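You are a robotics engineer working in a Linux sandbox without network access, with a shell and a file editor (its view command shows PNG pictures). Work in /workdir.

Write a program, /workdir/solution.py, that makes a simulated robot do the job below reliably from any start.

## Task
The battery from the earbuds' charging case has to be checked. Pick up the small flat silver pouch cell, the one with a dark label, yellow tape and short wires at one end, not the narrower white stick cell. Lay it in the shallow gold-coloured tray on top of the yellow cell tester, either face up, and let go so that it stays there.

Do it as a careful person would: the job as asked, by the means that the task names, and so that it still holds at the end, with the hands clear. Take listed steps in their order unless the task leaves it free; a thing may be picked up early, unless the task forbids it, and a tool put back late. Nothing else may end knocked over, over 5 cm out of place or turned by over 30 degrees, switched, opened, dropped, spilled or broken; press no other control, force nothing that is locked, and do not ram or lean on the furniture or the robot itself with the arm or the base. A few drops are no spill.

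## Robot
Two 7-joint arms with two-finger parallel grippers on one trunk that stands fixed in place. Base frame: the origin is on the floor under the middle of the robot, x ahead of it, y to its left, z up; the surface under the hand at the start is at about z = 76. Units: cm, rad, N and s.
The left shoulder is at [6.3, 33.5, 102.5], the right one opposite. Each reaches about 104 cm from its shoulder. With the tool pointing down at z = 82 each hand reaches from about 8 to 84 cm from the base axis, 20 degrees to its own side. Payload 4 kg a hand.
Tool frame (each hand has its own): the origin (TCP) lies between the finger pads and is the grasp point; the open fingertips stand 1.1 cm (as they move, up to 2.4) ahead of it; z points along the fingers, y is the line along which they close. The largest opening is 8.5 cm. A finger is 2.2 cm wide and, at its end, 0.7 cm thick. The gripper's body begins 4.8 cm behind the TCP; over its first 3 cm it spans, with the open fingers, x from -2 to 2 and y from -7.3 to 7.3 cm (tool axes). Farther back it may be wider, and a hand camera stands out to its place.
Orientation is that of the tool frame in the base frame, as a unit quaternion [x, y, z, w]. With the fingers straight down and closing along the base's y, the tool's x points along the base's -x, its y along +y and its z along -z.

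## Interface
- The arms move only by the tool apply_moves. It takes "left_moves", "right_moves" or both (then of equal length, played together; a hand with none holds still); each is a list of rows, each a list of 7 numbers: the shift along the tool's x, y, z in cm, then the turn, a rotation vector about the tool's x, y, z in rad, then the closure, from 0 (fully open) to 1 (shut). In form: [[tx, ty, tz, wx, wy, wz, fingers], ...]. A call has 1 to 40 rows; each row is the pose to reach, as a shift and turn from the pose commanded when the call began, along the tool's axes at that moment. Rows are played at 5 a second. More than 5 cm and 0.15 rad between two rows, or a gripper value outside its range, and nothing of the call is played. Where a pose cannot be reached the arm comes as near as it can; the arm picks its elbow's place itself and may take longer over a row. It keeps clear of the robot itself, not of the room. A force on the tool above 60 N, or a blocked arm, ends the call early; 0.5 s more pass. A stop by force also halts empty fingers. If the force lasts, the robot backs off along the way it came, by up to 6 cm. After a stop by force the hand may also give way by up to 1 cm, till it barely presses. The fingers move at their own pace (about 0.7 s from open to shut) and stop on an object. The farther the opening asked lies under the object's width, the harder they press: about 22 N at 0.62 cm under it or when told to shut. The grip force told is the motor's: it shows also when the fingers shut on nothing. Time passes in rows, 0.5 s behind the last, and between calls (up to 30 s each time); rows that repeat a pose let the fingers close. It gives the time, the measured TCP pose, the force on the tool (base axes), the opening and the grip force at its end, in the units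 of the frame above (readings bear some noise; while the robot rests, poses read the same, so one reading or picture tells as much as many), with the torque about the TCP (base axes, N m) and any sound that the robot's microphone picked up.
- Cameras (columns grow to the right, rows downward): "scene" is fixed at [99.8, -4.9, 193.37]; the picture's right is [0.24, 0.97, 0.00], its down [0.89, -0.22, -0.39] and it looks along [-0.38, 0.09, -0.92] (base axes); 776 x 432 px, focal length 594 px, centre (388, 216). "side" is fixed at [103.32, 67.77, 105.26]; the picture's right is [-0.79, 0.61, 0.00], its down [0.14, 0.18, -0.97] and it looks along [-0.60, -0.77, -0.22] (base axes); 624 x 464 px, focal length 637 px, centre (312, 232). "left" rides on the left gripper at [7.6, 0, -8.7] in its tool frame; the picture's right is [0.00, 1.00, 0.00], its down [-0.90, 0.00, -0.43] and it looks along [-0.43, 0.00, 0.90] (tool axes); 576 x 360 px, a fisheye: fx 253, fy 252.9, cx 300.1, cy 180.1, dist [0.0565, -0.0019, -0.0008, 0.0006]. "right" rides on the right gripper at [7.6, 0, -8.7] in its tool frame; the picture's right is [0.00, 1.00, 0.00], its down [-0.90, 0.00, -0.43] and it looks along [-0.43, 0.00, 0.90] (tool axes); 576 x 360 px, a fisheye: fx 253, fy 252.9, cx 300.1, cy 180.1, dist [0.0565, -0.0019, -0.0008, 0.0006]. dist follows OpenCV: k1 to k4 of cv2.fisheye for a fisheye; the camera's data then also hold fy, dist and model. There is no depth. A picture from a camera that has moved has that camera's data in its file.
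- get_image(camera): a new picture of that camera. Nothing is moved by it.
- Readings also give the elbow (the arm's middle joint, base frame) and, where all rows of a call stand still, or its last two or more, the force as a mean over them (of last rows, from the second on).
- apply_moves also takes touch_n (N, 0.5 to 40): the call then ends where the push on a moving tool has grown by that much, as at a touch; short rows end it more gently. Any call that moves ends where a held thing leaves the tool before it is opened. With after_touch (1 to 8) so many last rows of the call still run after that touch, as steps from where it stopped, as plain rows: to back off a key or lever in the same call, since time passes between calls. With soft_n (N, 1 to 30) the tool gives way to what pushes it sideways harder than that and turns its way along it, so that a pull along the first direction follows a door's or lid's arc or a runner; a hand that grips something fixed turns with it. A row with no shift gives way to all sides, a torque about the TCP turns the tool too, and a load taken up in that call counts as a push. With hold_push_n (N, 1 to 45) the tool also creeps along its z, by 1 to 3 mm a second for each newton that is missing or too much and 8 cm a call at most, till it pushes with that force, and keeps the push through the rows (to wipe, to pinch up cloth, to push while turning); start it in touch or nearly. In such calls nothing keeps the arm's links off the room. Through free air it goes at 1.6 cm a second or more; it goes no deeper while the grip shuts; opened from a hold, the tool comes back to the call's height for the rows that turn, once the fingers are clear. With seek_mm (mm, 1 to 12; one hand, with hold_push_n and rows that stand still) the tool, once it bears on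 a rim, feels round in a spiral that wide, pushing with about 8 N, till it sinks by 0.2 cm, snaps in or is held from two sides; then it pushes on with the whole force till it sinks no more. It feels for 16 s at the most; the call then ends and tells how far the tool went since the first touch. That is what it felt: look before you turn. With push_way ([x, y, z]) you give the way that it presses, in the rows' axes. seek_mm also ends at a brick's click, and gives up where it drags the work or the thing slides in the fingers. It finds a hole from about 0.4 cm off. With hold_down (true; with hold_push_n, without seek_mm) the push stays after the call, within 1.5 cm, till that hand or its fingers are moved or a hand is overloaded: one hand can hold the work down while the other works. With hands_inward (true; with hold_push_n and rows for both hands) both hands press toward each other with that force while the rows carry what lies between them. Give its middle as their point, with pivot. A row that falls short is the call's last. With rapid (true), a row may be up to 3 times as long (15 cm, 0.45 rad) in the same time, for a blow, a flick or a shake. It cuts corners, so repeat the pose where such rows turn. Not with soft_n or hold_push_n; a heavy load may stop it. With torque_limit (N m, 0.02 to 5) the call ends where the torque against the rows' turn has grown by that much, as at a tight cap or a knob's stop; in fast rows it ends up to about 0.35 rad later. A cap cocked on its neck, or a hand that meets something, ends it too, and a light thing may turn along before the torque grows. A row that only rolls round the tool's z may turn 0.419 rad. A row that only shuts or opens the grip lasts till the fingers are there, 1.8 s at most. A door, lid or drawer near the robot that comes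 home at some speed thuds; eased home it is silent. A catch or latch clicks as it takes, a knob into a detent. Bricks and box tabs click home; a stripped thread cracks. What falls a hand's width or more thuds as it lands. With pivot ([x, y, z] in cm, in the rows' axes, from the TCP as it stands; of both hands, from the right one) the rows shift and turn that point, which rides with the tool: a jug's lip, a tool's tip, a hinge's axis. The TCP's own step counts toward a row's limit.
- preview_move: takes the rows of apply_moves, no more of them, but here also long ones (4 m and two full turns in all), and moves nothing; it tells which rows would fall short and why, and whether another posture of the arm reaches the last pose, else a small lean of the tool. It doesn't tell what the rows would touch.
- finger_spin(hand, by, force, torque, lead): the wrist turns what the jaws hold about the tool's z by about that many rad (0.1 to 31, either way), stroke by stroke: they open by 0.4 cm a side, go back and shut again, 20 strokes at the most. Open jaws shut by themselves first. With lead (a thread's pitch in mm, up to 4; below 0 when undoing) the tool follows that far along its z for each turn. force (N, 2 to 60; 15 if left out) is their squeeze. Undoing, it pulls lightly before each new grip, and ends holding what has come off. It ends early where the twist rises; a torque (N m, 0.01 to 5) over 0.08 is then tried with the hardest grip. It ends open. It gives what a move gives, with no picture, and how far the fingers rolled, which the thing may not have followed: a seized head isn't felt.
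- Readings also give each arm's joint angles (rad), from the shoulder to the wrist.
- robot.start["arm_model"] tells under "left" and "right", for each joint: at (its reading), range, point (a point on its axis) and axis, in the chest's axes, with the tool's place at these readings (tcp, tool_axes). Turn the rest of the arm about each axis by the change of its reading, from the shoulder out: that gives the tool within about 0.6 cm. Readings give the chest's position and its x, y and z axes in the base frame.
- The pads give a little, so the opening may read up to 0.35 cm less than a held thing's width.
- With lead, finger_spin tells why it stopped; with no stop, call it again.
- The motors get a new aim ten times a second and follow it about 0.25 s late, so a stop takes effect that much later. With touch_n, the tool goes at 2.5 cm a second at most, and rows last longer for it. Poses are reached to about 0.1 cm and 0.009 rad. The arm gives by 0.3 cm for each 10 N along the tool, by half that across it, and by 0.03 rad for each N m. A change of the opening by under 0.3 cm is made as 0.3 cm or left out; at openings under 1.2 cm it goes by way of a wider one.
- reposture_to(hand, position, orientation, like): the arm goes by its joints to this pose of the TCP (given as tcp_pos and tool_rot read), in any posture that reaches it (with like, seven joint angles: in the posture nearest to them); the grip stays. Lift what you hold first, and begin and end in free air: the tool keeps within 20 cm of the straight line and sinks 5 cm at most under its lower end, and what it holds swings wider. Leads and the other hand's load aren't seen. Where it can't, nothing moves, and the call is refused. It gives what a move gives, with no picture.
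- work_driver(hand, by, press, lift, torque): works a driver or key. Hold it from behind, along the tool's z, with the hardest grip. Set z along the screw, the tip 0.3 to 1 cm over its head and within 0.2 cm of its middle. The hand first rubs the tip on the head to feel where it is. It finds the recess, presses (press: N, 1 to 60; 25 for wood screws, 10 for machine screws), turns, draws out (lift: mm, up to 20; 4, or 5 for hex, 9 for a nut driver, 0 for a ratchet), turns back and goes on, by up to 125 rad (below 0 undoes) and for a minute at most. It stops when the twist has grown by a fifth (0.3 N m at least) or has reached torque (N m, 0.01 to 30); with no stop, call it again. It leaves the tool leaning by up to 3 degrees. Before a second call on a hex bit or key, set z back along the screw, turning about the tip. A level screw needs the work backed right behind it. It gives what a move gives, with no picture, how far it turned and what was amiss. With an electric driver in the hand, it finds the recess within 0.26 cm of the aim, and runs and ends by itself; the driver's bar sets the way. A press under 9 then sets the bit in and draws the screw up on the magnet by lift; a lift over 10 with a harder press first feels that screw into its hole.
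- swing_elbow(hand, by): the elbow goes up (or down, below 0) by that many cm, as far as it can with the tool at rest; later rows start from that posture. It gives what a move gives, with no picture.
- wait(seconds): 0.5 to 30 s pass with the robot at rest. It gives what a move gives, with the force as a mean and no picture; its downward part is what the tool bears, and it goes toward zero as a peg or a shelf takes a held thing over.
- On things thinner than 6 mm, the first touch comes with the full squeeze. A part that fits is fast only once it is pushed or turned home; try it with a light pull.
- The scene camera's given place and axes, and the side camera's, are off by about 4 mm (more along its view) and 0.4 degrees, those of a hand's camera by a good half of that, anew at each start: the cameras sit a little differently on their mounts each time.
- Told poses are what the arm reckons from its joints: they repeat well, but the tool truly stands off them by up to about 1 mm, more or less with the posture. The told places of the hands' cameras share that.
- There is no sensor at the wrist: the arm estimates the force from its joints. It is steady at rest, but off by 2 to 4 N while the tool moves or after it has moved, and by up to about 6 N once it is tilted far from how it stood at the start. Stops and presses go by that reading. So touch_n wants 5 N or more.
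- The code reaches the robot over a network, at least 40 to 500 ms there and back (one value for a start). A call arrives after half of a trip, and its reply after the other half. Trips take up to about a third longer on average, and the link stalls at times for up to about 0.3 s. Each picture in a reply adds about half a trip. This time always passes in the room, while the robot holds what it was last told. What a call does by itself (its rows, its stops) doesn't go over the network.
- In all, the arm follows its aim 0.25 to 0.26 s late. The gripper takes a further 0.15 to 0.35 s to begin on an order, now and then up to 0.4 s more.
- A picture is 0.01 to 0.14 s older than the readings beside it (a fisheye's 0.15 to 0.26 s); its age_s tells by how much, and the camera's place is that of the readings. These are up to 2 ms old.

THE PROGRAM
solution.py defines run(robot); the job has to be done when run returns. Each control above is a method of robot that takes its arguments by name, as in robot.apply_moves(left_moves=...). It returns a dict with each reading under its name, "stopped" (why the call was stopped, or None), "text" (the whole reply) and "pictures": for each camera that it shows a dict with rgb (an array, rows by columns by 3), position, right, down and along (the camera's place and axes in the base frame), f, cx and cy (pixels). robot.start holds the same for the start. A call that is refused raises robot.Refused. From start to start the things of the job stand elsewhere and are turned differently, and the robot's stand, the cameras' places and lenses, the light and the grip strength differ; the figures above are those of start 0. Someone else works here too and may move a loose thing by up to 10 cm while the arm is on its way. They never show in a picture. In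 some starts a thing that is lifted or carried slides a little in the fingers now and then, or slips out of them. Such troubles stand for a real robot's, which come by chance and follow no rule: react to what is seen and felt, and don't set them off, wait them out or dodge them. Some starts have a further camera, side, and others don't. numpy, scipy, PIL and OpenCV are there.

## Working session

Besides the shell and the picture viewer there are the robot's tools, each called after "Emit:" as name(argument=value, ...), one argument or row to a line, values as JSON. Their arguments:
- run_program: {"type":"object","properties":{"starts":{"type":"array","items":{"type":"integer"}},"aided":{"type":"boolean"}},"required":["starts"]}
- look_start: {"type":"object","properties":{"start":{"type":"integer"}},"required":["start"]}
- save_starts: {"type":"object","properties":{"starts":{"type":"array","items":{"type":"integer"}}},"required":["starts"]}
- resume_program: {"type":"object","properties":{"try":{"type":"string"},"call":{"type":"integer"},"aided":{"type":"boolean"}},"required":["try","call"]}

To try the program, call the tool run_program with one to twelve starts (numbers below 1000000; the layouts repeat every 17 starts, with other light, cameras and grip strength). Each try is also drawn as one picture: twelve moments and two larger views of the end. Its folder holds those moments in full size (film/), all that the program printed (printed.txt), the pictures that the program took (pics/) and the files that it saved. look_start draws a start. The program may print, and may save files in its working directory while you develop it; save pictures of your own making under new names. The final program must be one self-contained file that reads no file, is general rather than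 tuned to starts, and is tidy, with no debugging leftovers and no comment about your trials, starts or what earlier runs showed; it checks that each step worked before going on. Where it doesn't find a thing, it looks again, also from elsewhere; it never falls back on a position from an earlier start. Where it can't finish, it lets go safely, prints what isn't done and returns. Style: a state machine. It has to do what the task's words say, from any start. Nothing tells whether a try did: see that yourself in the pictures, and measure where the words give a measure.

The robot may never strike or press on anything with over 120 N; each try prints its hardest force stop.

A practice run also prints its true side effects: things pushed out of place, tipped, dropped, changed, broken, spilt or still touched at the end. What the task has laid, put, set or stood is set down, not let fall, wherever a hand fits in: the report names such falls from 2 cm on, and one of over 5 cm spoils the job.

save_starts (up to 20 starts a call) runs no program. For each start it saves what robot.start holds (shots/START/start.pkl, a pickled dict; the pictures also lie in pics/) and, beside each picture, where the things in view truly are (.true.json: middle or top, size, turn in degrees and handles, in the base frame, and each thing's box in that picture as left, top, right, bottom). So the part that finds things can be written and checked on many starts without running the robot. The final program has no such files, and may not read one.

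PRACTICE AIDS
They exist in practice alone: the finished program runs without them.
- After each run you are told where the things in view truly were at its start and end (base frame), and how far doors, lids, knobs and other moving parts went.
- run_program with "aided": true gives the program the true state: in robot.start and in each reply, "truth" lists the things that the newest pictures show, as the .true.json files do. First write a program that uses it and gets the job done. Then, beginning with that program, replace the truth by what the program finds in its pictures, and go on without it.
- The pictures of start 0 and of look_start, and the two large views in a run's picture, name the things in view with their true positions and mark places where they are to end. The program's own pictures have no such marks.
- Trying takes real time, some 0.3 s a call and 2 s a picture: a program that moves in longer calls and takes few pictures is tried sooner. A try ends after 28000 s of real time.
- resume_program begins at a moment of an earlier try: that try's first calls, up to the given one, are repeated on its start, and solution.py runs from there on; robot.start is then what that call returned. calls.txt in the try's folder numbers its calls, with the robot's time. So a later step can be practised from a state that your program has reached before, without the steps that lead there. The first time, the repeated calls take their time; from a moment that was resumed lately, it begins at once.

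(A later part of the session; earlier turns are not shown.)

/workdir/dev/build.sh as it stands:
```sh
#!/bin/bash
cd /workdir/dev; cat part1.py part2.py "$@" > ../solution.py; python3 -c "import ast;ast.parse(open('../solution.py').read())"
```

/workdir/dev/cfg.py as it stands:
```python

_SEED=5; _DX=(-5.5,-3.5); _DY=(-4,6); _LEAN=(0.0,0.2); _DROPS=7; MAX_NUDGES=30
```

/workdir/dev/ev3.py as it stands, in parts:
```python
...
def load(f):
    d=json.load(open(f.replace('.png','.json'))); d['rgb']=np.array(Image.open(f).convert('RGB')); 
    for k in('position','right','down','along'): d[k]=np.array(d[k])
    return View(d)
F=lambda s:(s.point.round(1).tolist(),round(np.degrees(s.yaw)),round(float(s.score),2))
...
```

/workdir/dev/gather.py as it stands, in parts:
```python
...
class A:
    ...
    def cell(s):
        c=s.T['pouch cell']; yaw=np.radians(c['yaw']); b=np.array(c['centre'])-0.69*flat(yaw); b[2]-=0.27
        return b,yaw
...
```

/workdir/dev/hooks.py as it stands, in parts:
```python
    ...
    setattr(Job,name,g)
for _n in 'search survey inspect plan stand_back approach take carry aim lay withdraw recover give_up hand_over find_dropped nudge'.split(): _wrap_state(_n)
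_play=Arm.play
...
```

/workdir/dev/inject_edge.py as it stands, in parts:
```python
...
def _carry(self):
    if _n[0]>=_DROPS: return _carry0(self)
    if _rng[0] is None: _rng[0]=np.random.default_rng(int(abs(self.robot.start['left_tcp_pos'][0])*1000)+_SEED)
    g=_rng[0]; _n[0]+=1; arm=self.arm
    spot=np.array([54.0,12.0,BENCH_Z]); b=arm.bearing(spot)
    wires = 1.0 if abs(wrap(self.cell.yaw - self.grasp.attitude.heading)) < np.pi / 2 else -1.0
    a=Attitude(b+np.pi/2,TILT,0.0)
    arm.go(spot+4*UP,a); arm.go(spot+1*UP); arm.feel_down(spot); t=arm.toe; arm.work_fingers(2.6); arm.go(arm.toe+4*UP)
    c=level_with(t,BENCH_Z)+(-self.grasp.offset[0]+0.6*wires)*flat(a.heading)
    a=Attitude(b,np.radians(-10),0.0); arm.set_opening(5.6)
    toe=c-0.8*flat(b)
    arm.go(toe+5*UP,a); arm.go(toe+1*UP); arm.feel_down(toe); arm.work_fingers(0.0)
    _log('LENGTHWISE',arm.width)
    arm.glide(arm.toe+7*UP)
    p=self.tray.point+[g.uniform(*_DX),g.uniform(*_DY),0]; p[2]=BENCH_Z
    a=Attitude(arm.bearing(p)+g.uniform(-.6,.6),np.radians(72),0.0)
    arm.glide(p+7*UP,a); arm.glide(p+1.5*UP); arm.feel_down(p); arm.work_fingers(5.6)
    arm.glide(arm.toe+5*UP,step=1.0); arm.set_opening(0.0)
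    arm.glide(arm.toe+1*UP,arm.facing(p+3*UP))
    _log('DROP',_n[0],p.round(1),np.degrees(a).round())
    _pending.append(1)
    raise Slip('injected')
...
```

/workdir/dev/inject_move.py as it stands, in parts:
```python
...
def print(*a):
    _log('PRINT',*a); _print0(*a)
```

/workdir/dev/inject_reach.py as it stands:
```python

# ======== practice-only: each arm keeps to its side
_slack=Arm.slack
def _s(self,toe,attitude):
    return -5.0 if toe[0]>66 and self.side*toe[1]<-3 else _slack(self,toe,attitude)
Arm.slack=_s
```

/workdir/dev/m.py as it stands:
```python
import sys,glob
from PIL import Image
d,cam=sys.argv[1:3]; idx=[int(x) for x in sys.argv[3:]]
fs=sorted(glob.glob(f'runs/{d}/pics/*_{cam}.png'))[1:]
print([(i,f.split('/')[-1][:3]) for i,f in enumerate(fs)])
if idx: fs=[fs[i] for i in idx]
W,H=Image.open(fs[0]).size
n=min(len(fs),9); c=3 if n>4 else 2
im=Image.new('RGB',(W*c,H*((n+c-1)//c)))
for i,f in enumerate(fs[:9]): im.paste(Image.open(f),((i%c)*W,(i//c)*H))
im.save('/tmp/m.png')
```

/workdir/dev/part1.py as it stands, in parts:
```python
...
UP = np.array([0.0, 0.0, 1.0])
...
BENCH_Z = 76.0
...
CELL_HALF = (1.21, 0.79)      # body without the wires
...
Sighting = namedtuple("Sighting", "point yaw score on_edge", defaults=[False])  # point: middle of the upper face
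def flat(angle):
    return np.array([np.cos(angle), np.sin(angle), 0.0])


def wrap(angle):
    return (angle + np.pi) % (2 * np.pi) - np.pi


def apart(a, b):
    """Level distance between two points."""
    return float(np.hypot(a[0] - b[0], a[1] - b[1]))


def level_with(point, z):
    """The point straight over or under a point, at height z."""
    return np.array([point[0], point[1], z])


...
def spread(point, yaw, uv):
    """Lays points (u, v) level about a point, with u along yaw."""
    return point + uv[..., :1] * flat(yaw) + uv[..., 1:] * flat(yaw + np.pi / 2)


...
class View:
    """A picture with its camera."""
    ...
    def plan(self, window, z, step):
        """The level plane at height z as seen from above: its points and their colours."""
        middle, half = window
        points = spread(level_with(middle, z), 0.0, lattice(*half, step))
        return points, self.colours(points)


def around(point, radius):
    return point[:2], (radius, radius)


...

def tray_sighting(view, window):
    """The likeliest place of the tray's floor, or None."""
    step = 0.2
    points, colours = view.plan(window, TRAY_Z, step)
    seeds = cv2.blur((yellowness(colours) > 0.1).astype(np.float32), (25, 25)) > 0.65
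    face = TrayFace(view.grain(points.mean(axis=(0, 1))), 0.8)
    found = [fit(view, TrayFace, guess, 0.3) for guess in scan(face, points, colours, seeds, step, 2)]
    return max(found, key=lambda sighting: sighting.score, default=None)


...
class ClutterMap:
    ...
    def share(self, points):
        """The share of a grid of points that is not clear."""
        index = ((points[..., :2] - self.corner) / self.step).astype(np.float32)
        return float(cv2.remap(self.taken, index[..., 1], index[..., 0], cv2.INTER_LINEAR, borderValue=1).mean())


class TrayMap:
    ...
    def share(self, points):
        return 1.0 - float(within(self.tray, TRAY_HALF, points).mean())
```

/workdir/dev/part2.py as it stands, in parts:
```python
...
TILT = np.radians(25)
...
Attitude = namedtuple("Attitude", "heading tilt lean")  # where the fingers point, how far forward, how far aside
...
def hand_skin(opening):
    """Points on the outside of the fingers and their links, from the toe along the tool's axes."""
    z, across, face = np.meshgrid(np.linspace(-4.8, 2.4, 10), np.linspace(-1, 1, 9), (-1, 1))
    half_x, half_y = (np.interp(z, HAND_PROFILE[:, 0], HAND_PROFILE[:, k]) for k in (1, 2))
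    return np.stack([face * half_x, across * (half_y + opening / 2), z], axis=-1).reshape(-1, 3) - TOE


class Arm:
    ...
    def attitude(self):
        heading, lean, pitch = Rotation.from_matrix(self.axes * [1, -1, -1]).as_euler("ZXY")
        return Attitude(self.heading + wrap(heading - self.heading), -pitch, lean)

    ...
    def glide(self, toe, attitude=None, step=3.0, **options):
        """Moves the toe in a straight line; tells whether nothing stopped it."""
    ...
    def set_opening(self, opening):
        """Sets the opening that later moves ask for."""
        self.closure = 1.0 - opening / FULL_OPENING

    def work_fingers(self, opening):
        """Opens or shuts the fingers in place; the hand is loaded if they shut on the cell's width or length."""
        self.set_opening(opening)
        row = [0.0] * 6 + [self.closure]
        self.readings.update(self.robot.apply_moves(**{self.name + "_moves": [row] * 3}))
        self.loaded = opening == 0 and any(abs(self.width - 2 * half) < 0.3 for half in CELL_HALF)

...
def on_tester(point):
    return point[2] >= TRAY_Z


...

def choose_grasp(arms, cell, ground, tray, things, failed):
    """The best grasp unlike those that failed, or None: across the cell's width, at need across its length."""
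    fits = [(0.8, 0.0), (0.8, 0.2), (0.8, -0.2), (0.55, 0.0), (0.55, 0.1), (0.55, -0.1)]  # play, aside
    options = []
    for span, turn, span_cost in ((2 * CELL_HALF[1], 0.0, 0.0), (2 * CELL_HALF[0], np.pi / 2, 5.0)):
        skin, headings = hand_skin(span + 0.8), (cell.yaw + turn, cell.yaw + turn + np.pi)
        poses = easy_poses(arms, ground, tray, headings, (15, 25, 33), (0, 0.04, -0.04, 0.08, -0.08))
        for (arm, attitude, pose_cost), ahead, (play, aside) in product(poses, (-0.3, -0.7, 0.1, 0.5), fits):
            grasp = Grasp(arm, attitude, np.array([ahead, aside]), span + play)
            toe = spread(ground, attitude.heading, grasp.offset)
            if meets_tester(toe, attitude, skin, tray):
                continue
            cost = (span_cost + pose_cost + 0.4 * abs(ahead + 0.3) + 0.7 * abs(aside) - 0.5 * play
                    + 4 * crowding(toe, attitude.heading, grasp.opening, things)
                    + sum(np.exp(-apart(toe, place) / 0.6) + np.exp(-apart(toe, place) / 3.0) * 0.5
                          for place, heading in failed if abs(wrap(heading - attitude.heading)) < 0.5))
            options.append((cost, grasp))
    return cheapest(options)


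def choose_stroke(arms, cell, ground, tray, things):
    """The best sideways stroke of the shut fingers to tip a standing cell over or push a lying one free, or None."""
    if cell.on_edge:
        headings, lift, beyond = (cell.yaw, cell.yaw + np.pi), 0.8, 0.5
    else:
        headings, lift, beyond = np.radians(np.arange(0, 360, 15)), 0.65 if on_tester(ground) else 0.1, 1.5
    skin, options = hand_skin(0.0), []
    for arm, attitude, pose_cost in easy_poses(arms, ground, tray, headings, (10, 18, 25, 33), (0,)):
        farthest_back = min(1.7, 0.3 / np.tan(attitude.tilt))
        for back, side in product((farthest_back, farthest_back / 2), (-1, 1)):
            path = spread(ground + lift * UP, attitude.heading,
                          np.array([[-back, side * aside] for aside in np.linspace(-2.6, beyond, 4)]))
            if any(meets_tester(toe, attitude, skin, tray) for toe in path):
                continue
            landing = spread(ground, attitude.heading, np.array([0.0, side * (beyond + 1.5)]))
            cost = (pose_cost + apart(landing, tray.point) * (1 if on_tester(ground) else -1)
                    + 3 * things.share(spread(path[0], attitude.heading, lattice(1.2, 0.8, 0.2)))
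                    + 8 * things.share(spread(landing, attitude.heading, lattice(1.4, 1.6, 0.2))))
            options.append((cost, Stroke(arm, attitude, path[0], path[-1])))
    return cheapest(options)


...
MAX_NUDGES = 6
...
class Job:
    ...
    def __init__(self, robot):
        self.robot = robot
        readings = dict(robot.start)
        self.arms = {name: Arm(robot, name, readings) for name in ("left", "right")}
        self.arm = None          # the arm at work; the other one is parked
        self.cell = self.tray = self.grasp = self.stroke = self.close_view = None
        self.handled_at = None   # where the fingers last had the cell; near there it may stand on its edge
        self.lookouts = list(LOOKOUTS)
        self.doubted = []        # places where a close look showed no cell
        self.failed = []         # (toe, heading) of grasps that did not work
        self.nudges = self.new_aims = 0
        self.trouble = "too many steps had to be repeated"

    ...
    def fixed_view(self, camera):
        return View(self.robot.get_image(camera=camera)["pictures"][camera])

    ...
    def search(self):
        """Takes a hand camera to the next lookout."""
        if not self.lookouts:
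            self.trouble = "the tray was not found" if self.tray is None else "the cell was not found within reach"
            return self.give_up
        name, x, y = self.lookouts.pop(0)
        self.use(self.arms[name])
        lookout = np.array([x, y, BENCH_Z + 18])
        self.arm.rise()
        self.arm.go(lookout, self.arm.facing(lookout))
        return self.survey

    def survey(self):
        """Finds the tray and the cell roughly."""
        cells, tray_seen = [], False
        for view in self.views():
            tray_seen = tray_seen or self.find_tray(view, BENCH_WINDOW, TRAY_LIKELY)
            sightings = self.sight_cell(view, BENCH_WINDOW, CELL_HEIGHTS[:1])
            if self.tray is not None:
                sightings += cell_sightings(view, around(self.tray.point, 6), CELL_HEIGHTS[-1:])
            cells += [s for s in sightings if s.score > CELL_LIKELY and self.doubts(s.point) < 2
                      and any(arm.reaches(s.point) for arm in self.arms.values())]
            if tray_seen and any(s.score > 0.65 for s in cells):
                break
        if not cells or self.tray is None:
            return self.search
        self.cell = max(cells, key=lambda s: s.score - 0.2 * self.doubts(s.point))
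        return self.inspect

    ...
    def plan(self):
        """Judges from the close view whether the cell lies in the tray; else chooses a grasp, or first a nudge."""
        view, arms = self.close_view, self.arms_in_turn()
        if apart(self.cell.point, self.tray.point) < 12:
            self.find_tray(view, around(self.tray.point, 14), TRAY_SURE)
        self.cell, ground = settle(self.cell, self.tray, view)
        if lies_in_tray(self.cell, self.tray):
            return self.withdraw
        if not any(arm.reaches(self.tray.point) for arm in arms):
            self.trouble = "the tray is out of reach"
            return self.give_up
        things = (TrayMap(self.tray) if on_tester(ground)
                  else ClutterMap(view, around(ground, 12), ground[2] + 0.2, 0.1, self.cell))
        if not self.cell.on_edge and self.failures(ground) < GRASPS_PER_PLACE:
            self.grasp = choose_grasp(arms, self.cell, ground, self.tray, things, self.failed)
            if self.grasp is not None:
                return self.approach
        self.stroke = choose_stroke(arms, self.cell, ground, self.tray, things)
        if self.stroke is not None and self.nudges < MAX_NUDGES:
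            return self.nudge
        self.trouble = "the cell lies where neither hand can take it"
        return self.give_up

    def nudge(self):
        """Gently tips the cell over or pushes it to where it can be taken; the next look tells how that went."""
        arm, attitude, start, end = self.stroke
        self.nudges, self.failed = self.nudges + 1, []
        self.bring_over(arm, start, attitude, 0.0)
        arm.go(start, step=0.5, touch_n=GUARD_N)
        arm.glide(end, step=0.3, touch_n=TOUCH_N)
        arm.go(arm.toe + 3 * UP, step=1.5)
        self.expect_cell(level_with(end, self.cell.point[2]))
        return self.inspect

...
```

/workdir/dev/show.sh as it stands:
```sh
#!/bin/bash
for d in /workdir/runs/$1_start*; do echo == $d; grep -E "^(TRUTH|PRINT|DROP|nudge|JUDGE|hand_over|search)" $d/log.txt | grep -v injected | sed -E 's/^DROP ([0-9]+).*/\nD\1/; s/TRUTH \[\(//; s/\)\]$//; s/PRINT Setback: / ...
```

```bash
cd /workdir; awk '/DROP 3/,/DROP 4/' runs/018_start15/log.txt | grep -v " see" | cut -c1-150 | head -40; grep -c "" runs/018_start15/log.txt; awk '/DROP 3/,0' runs/018_start4/log.txt | grep -v " mv" | cut -c1-150 | head -20; python3 dev/m.py 018_start4 left >/dev/null; ls runs/018_start4/pics | grep png | tr '\n' ' '
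```

```text
DROP 3 [71.9 -6.  80.7] [-9. 25. 11.]
PRINT Setback: injected
find_dropped t 102.8 cell ([71.78, -5.98, 76.65], -144, 0.87) tray  
     mv left 2 [71.75 -5.98 88.  ] err [-0.03 -0.   -0.  ] [-31.  25.  -0.] w 0.0  [-0.4, 1.8, -1.7]
     mv left 2 [67.54 -3.39 88.05] err [0.05 0.02 0.05] [-31.  25.   0.] w 0.0  [-0.6, 0.7, -0.9]
TRUTH [([70.9, -5.7, 76.3], 168.0, 0, [76.0, 76.5])]
inspect t 105.4 cell ([72.1, -6.13, 76.83], 168, 0.64) tray  
plan t 105.4 cell ([72.11, -6.14, 76.65], 168, 0.64) tray  
     mv left 6 [71.11 -8.79 82.68] err [-0.07 -0.06 -0.02] [ 0. 18. -0.] w 0.0  [-1.2, 1.4, -1.3]
     mv left 13 [71.2  -8.76 80.53] err [ 0.02 -0.03  4.33] [ 0. 18. -0.] w 0.0 stopped in row 8 (left hand): the force on the tool changed by as much
     mv left 9 [71.22 -8.76 80.54] err [ 0.04 -0.02  4.34] [ 0. 18. -0.] w 0.0 stopped in row 4 (left hand): the force on the tool changed by as much 
   EXC Setback('the left hand did not get where it was sent')
nudge t 113.7 cell ([72.11, -6.14, 76.65], 168, 0.64) tray  
PRINT Setback: the left hand did not get where it was sent
     mv left 1 [71.17 -8.72 81.89] err [-0.05  0.04 -0.15] [ 0. 18. -0.] w 0.0  [-1.1, 0.8, -2.5]
recover t 114.7 cell ([72.11, -6.14, 76.65], 168, 0.64) tray  
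     mv left 3 [71.24 -8.73 88.05] err [ 0.07 -0.01  0.05] [ 0. 18. -0.] w 0.0  [-1.5, 1.0, -1.0]
     mv left 6 [67.83 -3.61 88.11] err [ 0.01 -0.04  0.11] [-31.  25.  -0.] w 0.0  [-0.8, 1.4, -1.4]
inspect t 118.5 cell ([72.1, -6.15, 76.79], 168, 0.63) tray  
plan t 118.5 cell ([72.11, -6.15, 76.65], 168, 0.63) tray  
     mv left 6 [71.1  -8.73 82.6 ] err [-0.09  0.03 -0.1 ] [-0. 18.  0.] w 0.0  [-1.3, 2.4, -0.8]
     mv left 13 [71.13 -8.78 80.41] err [-0.06 -0.03  4.21] [-0. 18. -0.] w 0.0 stopped in row 8 (left hand): the force on the tool changed by as much
     mv left 9 [71.22 -8.81 79.95] err [ 0.04 -0.05  3.75] [-0. 18. -0.] w 0.0 stopped in row 5 (left hand): the force on the tool changed by as much 
   EXC Setback('the left hand did not get where it was sent')
nudge t 127.3 cell ([72.11, -6.15, 76.65], 168, 0.63) tray  
PRINT Setback: the left hand did not get where it was sent
     mv left 1 [71.18 -8.75 81.28] err [-0.04  0.06 -0.17] [-0. 18. -0.] w 0.0  [-0.6, 1.7, -0.3]
recover t 128.4 cell ([72.11, -6.15, 76.65], 168, 0.63) tray  
     mv left 3 [71.16 -8.75 88.08] err [-0.02  0.    0.08] [-0. 18. -0.] w 0.0  [-1.7, 1.0, -1.8]
     mv left 6 [67.9  -3.65 87.9 ] err [ 0.09 -0.06 -0.1 ] [-31.  25.   0.] w 0.0  [-0.7, 1.8, -1.2]
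inspect t 132.6 cell ([72.12, -6.14, 77.0], 168, 0.65) tray  
plan t 132.6 cell ([72.14, -6.15, 76.65], 168, 0.65) tray  
     mv left 5 [71.47 -8.69 82.81] err [-0.02  0.06  0.11] [ 0. 25.  0.] w 0.0  [-1.8, 1.5, -0.8]
     mv left 14 [71.43 -8.72 80.28] err [-0.07  0.02  4.08] [ 0. 25.  0.] w 0.0 stopped in row 9 (left hand): the force on the tool changed by as much
     mv left 9 [71.47 -8.73 80.29] err [-0.03  0.02  4.09] [-0. 25. -0.] w 0.0 stopped in row 4 (left hand): the force on the tool changed by as much 
   EXC Setback('the left hand did not get where it was sent')
nudge t 141.0 cell ([72.14, -6.15, 76.65], 168, 0.65) tray  
PRINT Setback: the left hand did not get where it was sent
     mv left 1 [71.36 -8.83 81.89] err [-0.11 -0.1   0.1 ] [-0. 25.  0.] w 0.0  [-1.9, 1.1, -2.2]
recover t 142.8 cell ([72.14, -6.15, 76.65], 168, 0.65) tray  
434
DROP 3 [ 71.4 -14.5  80.7] [-66.  25.   3.]
PRINT Setback: injected
find_dropped t 109.8 cell ([71.38, -14.57, 76.65], 23, 0.91) tray  
TRUTH [([71.6, -14.3, 77.9], 136.0, 90, [76.0, 79.8])]
     see [([72.31, -15.47, 79.43], 81, 0.32), ([72.13, -12.75, 79.75], -3, 0.32)]
     see [([71.96, -14.23, 76.18], 57, 0.41), ([72.05, -15.16, 81.62], 91, 0.34)]
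inspect t 113.1 cell ([71.38, -14.57, 76.65], 23, 0.91) tray  
stand_back t 117.5 cell ([71.38, -14.57, 76.65], 23, 0.91) tray  
     see [([70.98, -13.78, 76.65], -89, 0.28), ([73.49, -8.42, 76.65], -59, 0.25)]
     see [([70.76, -14.86, 77.68], 57, 0.4), ([71.14, -13.54, 77.68], -90, 0.25)]
     see [([71.31, -12.17, 81.25], -89, 0.27), ([79.6, -14.3, 81.25], -177, 0.25)]
     see [([72.63, -13.19, 76.65], -85, 0.39), ([81.23, 14.12, 76.65], -86, 0.32)]
     see [([72.25, -12.66, 77.68], -84, 0.37), ([72.68, -16.05, 77.68], 160, 0.23)]
     see [([70.71, -12.04, 80.78], -84, 0.37), ([74.1, -17.96, 81.25], 85, 0.25)]
     see [([74.92, -8.66, 76.65], -89, 0.34), ([79.99, 13.95, 78.15], -89, 0.31)]
     see [([75.48, -7.47, 77.68], -22, 0.26), ([75.16, -13.59, 77.68], 90, 0.23)]
     see [([76.42, -17.14, 81.25], 86, 0.24), ([72.88, -14.09, 81.25], -1, 0.24)]
survey t 117.5 cell ([71.38, -14.57, 76.65], 23, 0.91) tray ([75.58, -13.48, 80.7], 90, 0.57) 
search t 125.3 cell ([71.38, -14.57, 76.65], 23, 0.91) tray  
     see [([70.98, -13.77, 76.65], -89, 0.29), ([73.5, -8.42, 76.65], -58, 0.25)]
000_left.png 000_right.png 000_scene.png 000_side.png 008_left.png 010_scene.png 012_left.png 015_left.png 017_left.png 033_left.png 036_left.png 038_left.png 053_left.png 057_left.png 059_left.png 074_left.png 077_scene.png 078_left.png 079_side.png 082_scene.png 083_left.png 084_side.png 087_scene.png 088_left.png 089_side.png 092_scene.png 093_left.png 094_side.png 097_scene.png 098_left.png 099_side.png 107_right.png 109_scene.png 110_right.png 111_side.png 113_right.png 116_scene.png 117_right.png 118_side.png 120_right.png 123_scene.png 124_right.png 125_side.png 127_scene.png 128_right.png 129_side.png 131_right.png 134_scene.png 135_right.png 136_side.png 
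```

```bash
cd /workdir/dev; cat > ev5.py <<'E'
from ev3 import *
def new_spot(before, now, window):
    z, step = BENCH_Z + 1.8, 0.1
    points, colours = now.plan(window, z, step)
    gain = (colours - before.plan(window, z, step)[1])[..., 1]
    gain = cv2.GaussianBlur(gain, (0, 0), 0.25 / step) - cv2.GaussianBlur(gain, (0, 0), 1.2 / step)
    peak = points.reshape(-1, 3)[np.argmax(gain)]
    spot = points[(gain > 0.5 * gain.max()) & (np.linalg.norm(points - peak, axis=-1) < 1.5)]
    long_way = np.linalg.svd(spot - spot.mean(axis=0))[2][0]
    return Sighting(spot.mean(axis=0), np.arctan2(long_way[1], long_way[0]), gain.max(), True), gain
ims=[]
for d,c in (('014_start11',(68.15,5.3)),('014_start13',(70.5,16.9)),('018_start4',(71.4,-14.6)),('018_start4',(68,10)),('014_start11',(68,-12)),('014_start13',(62,-10)),('014_start13',(60,25))):
    fs=sorted(glob.glob(f'/workdir/runs/{d}/pics/*_scene.png'))
    s,g=new_spot(load(fs[0]),load(fs[-1]),around(np.array(c),10)); print(d,F(s))
    ims.append(np.vstack([load(fs[-1]).plan(around(np.array(c),10),77.8,0.1)[1],np.clip(128+3*g,0,255)[...,None].repeat(3,2)]))
Image.fromarray(np.hstack(ims).astype(np.uint8)).save('/tmp/m.png')
E
python3 ev5.py
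```

```text
014_start11 ([67.3, 5.9, 77.8], 51, 64.74)
014_start13 ([72.4, 15.5, 77.8], 32, 61.37)
018_start4 ([70.6, -15.0, 77.8], 54, 34.62)
018_start4 ([68.7, 19.0, 77.8], -29, 19.67)
014_start11 ([72.7, -7.0, 77.8], 56, 2.47)
014_start13 ([69.8, -4.9, 77.8], -1, 13.18)
014_start13 ([65.0, 24.4, 77.8], 96, 15.64)
```

View /tmp/m.png

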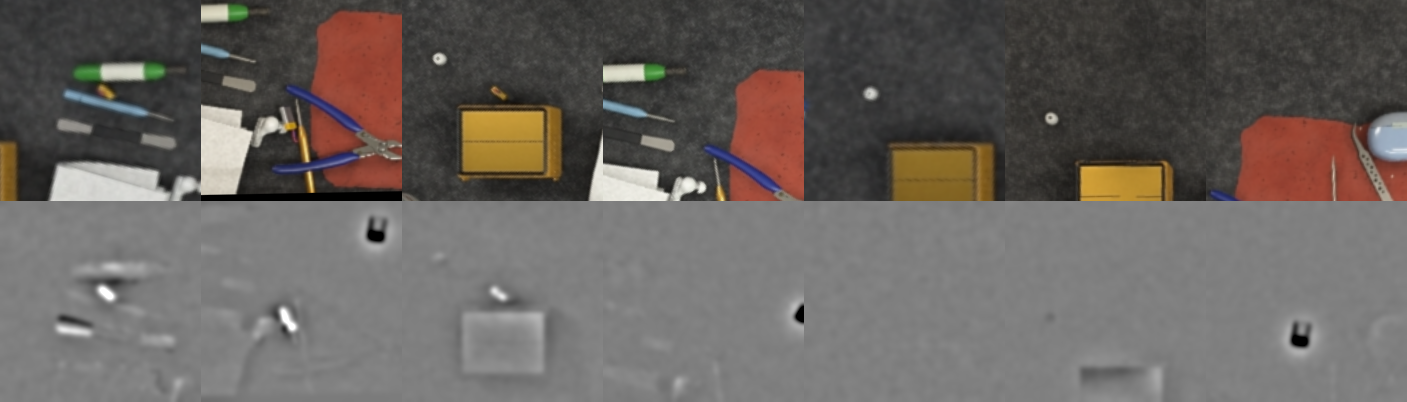

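```bash
cd /workdir/dev; python3 - <<'E'
p=open('part1.py').read()
a='def tray_sighting(view'
p=p.replace(a,'''def new_spot(before, now, window):
    """The cell in any upright pose, as a bright spot that a fixed camera did not show before; or None."""
    z, step = BENCH_Z + 0.1 + 2 * CELL_HALF[1], 0.1
    points, colours = now.plan(window, z, step)
    gain = (colours - before.plan(window, z, step)[1])[..., 1]
    gain = cv2.GaussianBlur(gain, (0, 0), 0.25 / step) - cv2.GaussianBlur(gain, (0, 0), 1.2 / step)
    if gain.max() < 22:
        return None
    peak = points.reshape(-1, 3)[np.argmax(gain)]
    spot = points[(gain > 0.5 * gain.max()) & (np.linalg.norm(points - peak, axis=-1) < 1.5)]
    long_way = np.linalg.svd(spot - spot.mean(axis=0))[2][0]
    return Sighting(spot.mean(axis=0), np.arctan2(long_way[1], long_way[0]), 0.0, on_edge=True)


'''+a)
open('part1.py','w').write(p)
p=open('part2.py').read()
def rep(a,b):
    global p
    assert a in p, a
    p=p.replace(a,b)
rep('''def choose_grasp(''','''def sameness(toe, heading, tried):
    """How much a pose is like those, as (toe, heading), that were tried before."""
    return sum(np.exp(-apart(toe, place) / 0.6) + 0.5 * np.exp(-apart(toe, place) / 3.0)
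               for place, other in tried if abs(wrap(other - heading)) < 0.5)


def choose_grasp(''')
rep('''                    + sum(np.exp(-apart(toe, place) / 0.6) + np.exp(-apart(toe, place) / 3.0) * 0.5
                          for place, heading in failed if abs(wrap(heading - attitude.heading)) < 0.5))
''','''                    + sameness(toe, attitude.heading, failed))
''')
rep("def choose_stroke(arms, cell, ground, tray, things):","def choose_stroke(arms, cell, ground, tray, things, tried):")
rep('''                    + 3 * things.share(spread(path[0]''','''                    + 4 * sameness(path[0], attitude.heading, tried)
                    + 3 * things.share(spread(path[0]''')
rep("self.stroke = choose_stroke(arms, self.cell, ground, self.tray, things)","self.stroke = choose_stroke(arms, self.cell, ground, self.tray, things, self.nudged)")
rep("self.nudges < MAX_NUDGES","len(self.nudged) < MAX_NUDGES")
rep("        self.nudges = self.new_aims = 0\n","        self.nudged = []         # the same for the strokes that were made\n        self.new_aims = 0\n")
rep("        self.nudges, self.failed = self.nudges + 1, []\n","        self.nudged.append((start, attitude.heading))\n        self.failed = []\n")
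rep('''        if not self.lookouts:
            self.trouble = "the tray was not found" if self.tray is None else "the cell was not found within reach"
            return self.give_up
''','''        if not self.lookouts:
            return self.compare
''')
rep('''    def survey(self):''','''    def compare(self):
        """A fallen cell that is recognised from nowhere may stand on its end: finds what is new on the bench."""
        if self.handled_at is not None:
            view = self.fixed_view("scene")
            spot = new_spot(View(self.robot.start["pictures"]["scene"]), view, around(self.handled_at, 10))
            if spot is not None:
                self.cell, self.close_view = spot, view
                return self.plan
        self.trouble = "the tray was not found" if self.tray is None else "the cell was not found within reach"
        return self.give_up

    def survey(self):''')
open('part2.py','w').write(p)
E
sed -i "s/find_dropped nudge'/find_dropped nudge compare'/" hooks.py; ./build.sh hooks.py inject_drop.py cfg.py
```

```text
(no output)
```

Emit:
run_program(
  starts=[4,15],
  aided=true,
)

```text
start 4: the program ran to its end; ended at 326 s after 167 calls; force stops 0; side effects: none; picture: runs/019_start4/film.png
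truly, at the start (base frame, cm): pouch cell middle [70.0, 20.5, 76.4], turned -122.0 degrees; cell tester tray top [76.5, -13.0, 80.7], turned -90.0 degrees; silicone ear tip middle [68.0, -21.0, 76.3], turned -98.0 degrees; charging circuit board middle [69.5, -30.5, 76.2], turned -104.0 degrees; cell test button middle [73.0, -15.9, 78.4], slid to -0.0 (shut 0.0, open 0.2); blue charging case lid middle [66.4, 29.3, 77.4], turned to -0.0 degrees (shut 0.0, open 105.0); charging circuit board middle [76.0, -31.5, 76.2], turned -82.0 degrees; earbud charging case middle [68.8, 29.4, 77.4], turned 93.0 degrees; cell tester middle [76.5, -13.0, 78.6], turned -90.0 degrees; tweezer leaf middle [72.8, 27.7, 76.5], turned to 3.0 degrees (shut 0.0, open 3.0); tweezers middle [72.0, 27.5, 76.2], turned -152.0 degrees; alcohol dispenser middle [84.5, -25.0, 79.9], turned -90.0 degrees; length of solder wire middle [82.1, -35.2, 76.0], turned -80.0 degrees; steel prying pick middle [74.5, 23.2, 76.3], turned 1.0 degrees; torn rubber mat middle [74.8, 24.7, 76.1], turned -90.0 degrees; precision screwdriver middle [69.6, 1.9, 76.4], turned 76.0 degrees
truly, at the end (base frame, cm): pouch cell middle [77.0, -13.8, 81.0], turned 33.0 degrees; cell tester tray top [76.6, -13.0, 80.7], turned -89.0 degrees; silicone ear tip middle [68.0, -21.0, 76.3], turned -98.0 degrees; cell test button middle [73.2, -16.0, 78.4], slid to -0.0 (shut 0.0, open 0.2); charging circuit board middle [69.5, -30.5, 76.2], turned -104.0 degrees; cell tester middle [76.6, -13.0, 78.6], turned -89.0 degrees; cleaning brush middle [66.0, 3.1, 76.7], turned -88.0 degrees; precision screwdriver middle [69.6, 1.9, 76.4], turned 76.0 degrees; charging circuit board middle [76.0, -31.5, 76.2], turned -82.0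 degrees; metal spudger middle [72.2, 1.4, 76.2], turned -102.0 degrees; alcohol dispenser middle [84.5, -25.0, 79.9], turned -90.0 degrees; blue charging case lid middle [66.4, 29.3, 77.4], turned to -0.0 degrees (shut 0.0, open 105.0); rubber band middle [68.2, 48.5, 76.3]; rubber band middle [68.9, 47.0, 76.4]; earbud charging case middle [68.8, 29.4, 77.4], turned 93.0 degrees; length of solder wire middle [82.1, -35.2, 76.0], turned -80.0 degrees
truly, parts that move: cell test button slides from 0 (shut) to 2 (open) mm: -0 at the start, -0 to -0 on the way, -0 at the end; blue charging case lid turns from 0 (shut) to 105 (open) degrees: -0 at the start, -0 to -0 on the way, -0 at the end; tweezer leaf turns from 0 (shut) to 3 (open) degrees: 3 at the start, 3 to 3 on the way, 3 at the end; pliers handle turns from 0 (shut) to 25 (open) degrees: -0 at the start, -0 to -0 on the way, -0 at the end; white charging case lid turns from 0 (shut) to 105 (open) degrees: -0 at the start, -0 to -0 on the way, -0 at the end; soldering heat dial turns from 0 (shut) to 270 (open) degrees: 0 at the start, 0 to 0 on the way, 0 at the end
Done: the pouch cell lies in the tester's tray.

start 15: the program ran to its end; ended at 255 s after 136 calls; force stops 0; side effects: none; picture: runs/019_start15/film.png
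truly, at the start (base frame, cm): pouch cell middle [69.4, 22.2, 76.4], turned -172.0 degrees; cell tester tray top [76.5, -8.0, 80.7], turned -90.0 degrees; silicone ear tip middle [68.0, -16.0, 76.3], turned -98.0 degrees; charging circuit board middle [69.5, -25.5, 76.2], turned -104.0 degrees; cell test button middle [73.0, -10.9, 78.4], slid to -0.0 (shut 0.0, open 0.2); charging circuit board middle [76.0, -26.5, 76.2], turned -82.0 degrees; blue charging case lid middle [66.4, 34.3, 77.4], turned to -0.0 degrees (shut 0.0, open 105.0); cell tester middle [76.5, -8.0, 78.6], turned -90.0 degrees; earbud charging case middle [68.8, 34.4, 77.4], turned 93.0 degrees; cleaning brush middle [66.0, 8.1, 76.7], turned -88.0 degrees; tweezer leaf middle [72.8, 32.7, 76.5], turned to 3.0 degrees (shut 0.0, open 3.0); alcohol dispenser middle [84.5, -20.0, 79.9], turned -90.0 degrees; tweezers middle [72.0, 32.5, 76.2], turned -152.0 degrees; precision screwdriver middle [69.6, 6.9, 76.4], turned 76.0 degrees; steel prying pick middle [74.5, 28.2, 76.3], turned 1.0 degrees; torn rubber mat middle [74.8, 29.7, 76.1], turned -90.0 degrees
truly, at the end (base frame, cm): pouch cell middle [70.3, -8.9, 76.8], turned -99.0 degrees; cell tester tray top [76.6, -8.1, 80.7], turned -88.0 degrees; cell tester middle [76.6, -8.1, 78.6], turned -88.0 degrees; silicone ear tip middle [68.0, -16.0, 76.3], turned -98.0 degrees; precision screwdriver middle [69.6, 6.9, 76.4], turned 76.0 degrees; charging circuit board middle [69.5, -25.5, 76.2], turned -104.0 degrees; cleaning brush middle [66.0, 8.1, 76.7], turned -88.0 degrees; metal spudger middle [72.2, 6.5, 76.2], turned -102.0 degrees; alcohol dispenser middle [84.5, -20.0, 79.9], turned -90.0 degrees; charging circuit board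 middle [76.0, -26.5, 76.2], turned -82.0 degrees; cleaning cloth middle [81.9, 5.4, 77.2], its own corners [[78.3, 12.0, 76.3], [77.8, 11.4, 76.9], [76.1, 10.9, 77.2], [78.3, 12.0, 78.0]], 28% lying open; white charging case lid middle [92.4, -3.4, 86.3], turned to -0.0 degrees (shut 0.0, open 105.0); earbud charging case middle [94.7, -2.8, 86.3], turned 104.0 degrees; earbud stem cover middle [78.0, 12.6, 76.3], turned 162.0 degrees; length of solder wire middle [82.1, -30.1, 76.0], turned -80.0 degrees; white earbud middle [78.2, 13.6, 76.7], turned 162.0 degrees
truly, parts that move: cell test button slides from 0 (shut) to 2 (open) mm: -0 at the start, -0 to -0 on the way, -0 at the end; blue charging case lid turns from 0 (shut) to 105 (open) degrees: -0 at the start, -0 to -0 on the way, -0 at the end; tweezer leaf turns from 0 (shut) to 3 (open) degrees: 3 at the start, 3 to 3 on the way, 3 at the end; pliers handle turns from 0 (shut) to 25 (open) degrees: -0 at the start, -0 to -0 on the way, -0 at the end; white charging case lid turns from 0 (shut) to 105 (open) degrees: -0 at the start, -0 to -0 on the way, -0 at the end; soldering heat dial turns from 0 (shut) to 270 (open) degrees: 0 at the start, 0 to 0 on the way, 0 at the end
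Not done: the pouch cell was not seen lying in the tray, because the cell lies where neither hand can take it.
```

```bash
cd /workdir; dev/show.sh 019
```

```text
== /workdir/runs/019_start15
search
D1|[70.8, -2.3, 76.3], -62.0, 180, [76.0, 76.5]
D2|[69.9, -6.0, 76.3], -164.0, 0, [76.0, 76.5]|!inway|!inway
D3|[69.6, -6.5, 76.8], -135.0, 90, [76.0, 77.6]|NUDGE
D4|[70.5, -8.5, 76.3], -170.0, 180, [76.0, 76.5]
D5|[73.8, -10.2, 81.4], -178.0, 166, [80.7, 82.1]|JUDGE False [-1.97  2.16] 92
D6|[70.3, -8.9, 76.8], -99.0, 90, [76.0, 77.6]|PRINT Not done: the pouch cell was not seen lying in the tray, because the cell lies where neither hand can take it.|

== /workdir/runs/019_start4
search
D1|[70.5, -13.0, 76.3], 112.0, 0, [76.0, 76.5]
D2|[67.7, -11.8, 76.3], 88.0, 180, [76.0, 76.5]
D3|[71.3, -14.1, 76.3], 110.0, 180, [76.0, 76.5]|NUDGE
D4|[73.9, -14.4, 81.3], 90.0, 157, [80.7, 81.8]|JUDGE False [-2.01  2.47] -1
D5|[68.6, -12.0, 76.8], -155.0, 90, [76.0, 77.6]|NUDGE
D6|[70.1, -11.0, 76.3], -71.0, 180, [76.0, 76.5]
D7|[73.2, -6.1, 76.3], -2.0, 180, [76.0, 76.5]|!the cell slipped out of the fingers|JUDGE True [-1.09  0.24] -59|PRINT Done: the pouch cell lies in the tester's tray.|
```

```bash
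cd /workdir/dev; python3 - <<'E'
p=open('part2.py').read()
def rep(a,b):
    global p
    assert a in p, a
    p=p.replace(a,b)
old=p[p.index("    if cell.on_edge:\n        headings, lift"):p.index("    skin, options = hand_skin(0.0), []")]
rep(old,'''    lift, beyond = (0.8, 0.5) if cell.on_edge else (0.65 if on_tester(ground) else 0.1, 1.5)
    headings = cell.yaw + np.radians(np.arange(0, 360, 15))
''')
rep('''                    + 4 * sameness(path[0], attitude.heading, tried)
''','''                    + (8 * abs(np.sin(attitude.heading - cell.yaw)) if cell.on_edge else 0)
                    + 4 * sameness(path[0], attitude.heading, tried)
''')
open('part2.py','w').write(p)
p=open('inject_edge.py').read()
p=p.replace("a=Attitude(b+np.pi/2,TILT,0.0)","a=Attitude(b,TILT,0.0)").replace("c=level_with(t,BENCH_Z)+(-self.grasp.offset[0]+0.6*wires)*flat(a.heading)","c=level_with(t,BENCH_Z)+(-self.grasp.offset[0])*flat(a.heading)")
p=p.replace("arm.set_opening(5.6)","arm.set_opening(2.6)").replace("toe=c-0.8*flat(b)","toe=c-0.6*flat(b)").replace("np.radians(-10)","np.radians(-14)").replace("arm.work_fingers(5.6)","arm.work_fingers(2.6)").replace("np.radians(72)","np.radians(74)")
p=p.replace("arm.glide(p+1.5*UP)","arm.glide(p+2.2*UP)")
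open('inject_end.py','w').write(p)
E
echo '
_SEED=5; _DX=(-14,-7); _DY=(-4,6); _LEAN=(0.0,0.2); _DROPS=2; MAX_NUDGES=12' > cfg.py;  ./build.sh hooks.py inject_drop.py inject_end.py cfg.py
```

```text
(no output)
```

Emit:
run_program(
  starts=[9,10],
  aided=true,
)

```text
start 9: the program ran to its end; ended at 310 s after 201 calls; force stops 0; side effects: none; picture: runs/020_start9/film.png
truly, at the start (base frame, cm): pouch cell middle [68.4, 15.9, 76.4], turned -106.0 degrees; cell tester tray top [76.5, -13.0, 80.7], turned -90.0 degrees; silicone ear tip middle [68.0, -21.0, 76.3], turned -98.0 degrees; cell test button middle [73.0, -15.9, 78.4], slid to -0.0 (shut 0.0, open 0.2); charging circuit board middle [69.5, -30.5, 76.2], turned -104.0 degrees; cell tester middle [76.5, -13.0, 78.6], turned -90.0 degrees; charging circuit board middle [76.0, -31.5, 76.2], turned -82.0 degrees; blue charging case lid middle [66.4, 29.3, 77.4], turned to -0.0 degrees (shut 0.0, open 105.0); alcohol dispenser middle [84.5, -25.0, 79.9], turned -90.0 degrees; earbud charging case middle [68.8, 29.4, 77.4], turned 93.0 degrees; precision screwdriver middle [69.6, 1.9, 76.4], turned 76.0 degrees; cleaning brush middle [66.0, 3.1, 76.7], turned -88.0 degrees; metal spudger middle [72.2, 1.4, 76.2], turned -102.0 degrees; tweezer leaf middle [72.8, 27.7, 76.5], turned to 3.0 degrees (shut 0.0, open 3.0); tweezers middle [72.0, 27.5, 76.2], turned -152.0 degrees; steel prying pick middle [74.5, 23.2, 76.3], turned 1.0 degrees
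truly, at the end (base frame, cm): pouch cell middle [76.2, -13.0, 81.0], turned -164.0 degrees; cell tester tray top [76.5, -13.0, 80.7], turned -90.0 degrees; silicone ear tip middle [68.0, -21.0, 76.3], turned -98.0 degrees; cell test button middle [73.0, -15.9, 78.4], slid to -0.0 (shut 0.0, open 0.2); charging circuit board middle [69.5, -30.5, 76.2], turned -104.0 degrees; cell tester middle [76.5, -13.0, 78.6], turned -90.0 degrees; cleaning brush middle [66.0, 3.1, 76.7], turned -88.0 degrees; precision screwdriver middle [69.6, 1.9, 76.4], turned 76.0 degrees; charging circuit board middle [76.0, -31.5, 76.2], turned -82.0 degrees; metal spudger middle [72.2, 1.4, 76.2], turned -102.0 degrees; alcohol dispenser middle [84.5, -25.0, 79.9], turned -90.0 degrees; blue charging case lid middle [66.4, 29.3, 77.4], turned to -0.0 degrees (shut 0.0, open 105.0); rubber band middle [68.2, 48.5, 76.3]; rubber band middle [68.9, 47.0, 76.4]; earbud charging case middle [68.8, 29.4, 77.4], turned 93.0 degrees; length of solder wire middle [82.1, -35.2, 76.0], turned -80.0 degrees
truly, parts that move: cell test button slides from 0 (shut) to 2 (open) mm: -0 at the start, -0 to -0 on the way, -0 at the end; blue charging case lid turns from 0 (shut) to 105 (open) degrees: -0 at the start, -0 to -0 on the way, -0 at the end; tweezer leaf turns from 0 (shut) to 3 (open) degrees: 3 at the start, 3 to 3 on the way, 3 at the end; pliers handle turns from 0 (shut) to 25 (open) degrees: -0 at the start, -0 to -0 on the way, -0 at the end; white charging case lid turns from 0 (shut) to 105 (open) degrees: -0 at the start, -0 to -0 on the way, -0 at the end; soldering station switch turns from -24 (shut) to 24 (open) degrees: -24 at the start, -24 to -24 on the way, -24 at the end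; soldering heat dial turns from 0 (shut) to 270 (open) degrees: 0 at the start, 0 to 0 on the way, 0 at the end
Done: the pouch cell lies in the tester's tray.

start 10: the program ran to its end; ended at 259 s after 173 calls; force stops 0; side effects: none; picture: runs/020_start10/film.png
truly, at the start (base frame, cm): pouch cell middle [67.7, 19.9, 76.4], turned -92.0 degrees; cell tester tray top [76.5, -13.0, 80.7], turned -90.0 degrees; blue charging case lid middle [66.4, 29.3, 77.4], turned to -0.0 degrees (shut 0.0, open 105.0); earbud charging case middle [68.8, 29.4, 77.4], turned 93.0 degrees; tweezer leaf middle [72.8, 27.7, 76.5], turned to 3.0 degrees (shut 0.0, open 3.0); tweezers middle [72.0, 27.5, 76.2], turned -152.0 degrees; rubber band middle [68.2, 48.5, 76.3]; steel prying pick middle [74.5, 23.2, 76.3], turned 1.0 degrees; torn rubber mat middle [74.8, 24.7, 76.1], turned -90.0 degrees; silicone ear tip middle [68.0, -21.0, 76.3], turned -98.0 degrees; earbud circuit board middle [79.1, 29.6, 77.3], turned 75.0 degrees; opened earbud middle [78.6, 30.2, 76.7], turned 75.0 degrees; cell test button middle [73.0, -15.9, 78.4], slid to -0.0 (shut 0.0, open 0.2); earbud stem cover middle [86.7, 33.8, 85.1], turned 48.0 degrees; charging circuit board middle [69.5, -30.5, 76.2], turned -104.0 degrees; pliers handle middle [76.5, 15.6, 76.5], turned to -0.0 degrees (shut 0.0, open 25.0)
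truly, at the end (base frame, cm): pouch cell middle [76.3, -13.1, 81.0], turned -163.0 degrees; cell tester tray top [76.5, -13.0, 80.7], turned -90.0 degrees; silicone ear tip middle [68.0, -21.0, 76.3], turned -98.0 degrees; cell test button middle [73.0, -15.9, 78.4], slid to -0.0 (shut 0.0, open 0.2); charging circuit board middle [69.5, -30.5, 76.2], turned -104.0 degrees; cell tester middle [76.5, -13.0, 78.6], turned -90.0 degrees; cleaning brush middle [66.0, 3.1, 76.7], turned -88.0 degrees; precision screwdriver middle [69.6, 1.9, 76.4], turned 76.0 degrees; charging circuit board middle [76.0, -31.5, 76.2], turned -82.0 degrees; metal spudger middle [72.2, 1.4, 76.2], turned -102.0 degrees; alcohol dispenser middle [84.5, -25.0, 79.9], turned -90.0 degrees; blue charging case lid middle [66.4, 29.3, 77.4], turned to -0.0 degrees (shut 0.0, open 105.0); rubber band middle [68.2, 48.5, 76.3]; rubber band middle [68.9, 47.0, 76.4]; earbud charging case middle [68.8, 29.4, 77.4], turned 93.0 degrees; length of solder wire middle [82.1, -35.2, 76.0], turned -80.0 degrees
truly, parts that move: blue charging case lid turns from 0 (shut) to 105 (open) degrees: -0 at the start, -0 to -0 on the way, -0 at the end; tweezer leaf turns from 0 (shut) to 3 (open) degrees: 3 at the start, 3 to 3 on the way, 3 at the end; cell test button slides from 0 (shut) to 2 (open) mm: -0 at the start, -0 to -0 on the way, -0 at the end; pliers handle turns from 0 (shut) to 25 (open) degrees: -0 at the start, -0 to -0 on the way, -0 at the end; white charging case lid turns from 0 (shut) to 105 (open) degrees: -0 at the start, -0 to -0 on the way, -0 at the end; soldering station switch turns from -24 (shut) to 24 (open) degrees: -24 at the start, -24 to -24 on the way, -24 at the end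; soldering heat dial turns from 0 (shut) to 270 (open) degrees: 0 at the start, 0 to 0 on the way, 0 at the end
Done: the pouch cell lies in the tester's tray.
```

```bash
cd /workdir; dev/show.sh 020; grep -h -E "^(compare|LENGTH)" runs/020*/log.txt
```

```text
== /workdir/runs/020_start10
search|!the cell slipped out of the fingers
D2|[63.1, -8.2, 77.9], 174.0, 90, [76.0, 79.8]|search|search|search|search|search|search|search|NUDGE|JUDGE True [ 0.11 -0.47] 106|PRINT Done: the pouch cell lies in the tester's tray.|

== /workdir/runs/020_start9
search
D1|[66.1, -13.6, 76.3], -10.0, 180, [76.0, 76.5]
D2|[65.8, -8.0, 77.9], 160.0, 90, [76.0, 79.8]|search|search|search|search|search|search|search|NUDGE|!the cell slipped out of the fingers|JUDGE True [ 0.22 -0.32] 106|PRINT Done: the pouch cell lies in the tester's tray.|

LENGTHWISE 1.58
LENGTHWISE 1.58
compare t 208.5 cell ([63.54, -8.65, 77.68], -94, 0.0, 'EDGE') tray  
LENGTHWISE 1.6
LENGTHWISE 1.6
compare t 237.6 cell ([65.55, -8.39, 77.68], -107, 0.0, 'EDGE') tray  
```

```bash
cd /workdir/dev; ./build.sh hooks.py inject_reach.py
```

```text
(no output)
```

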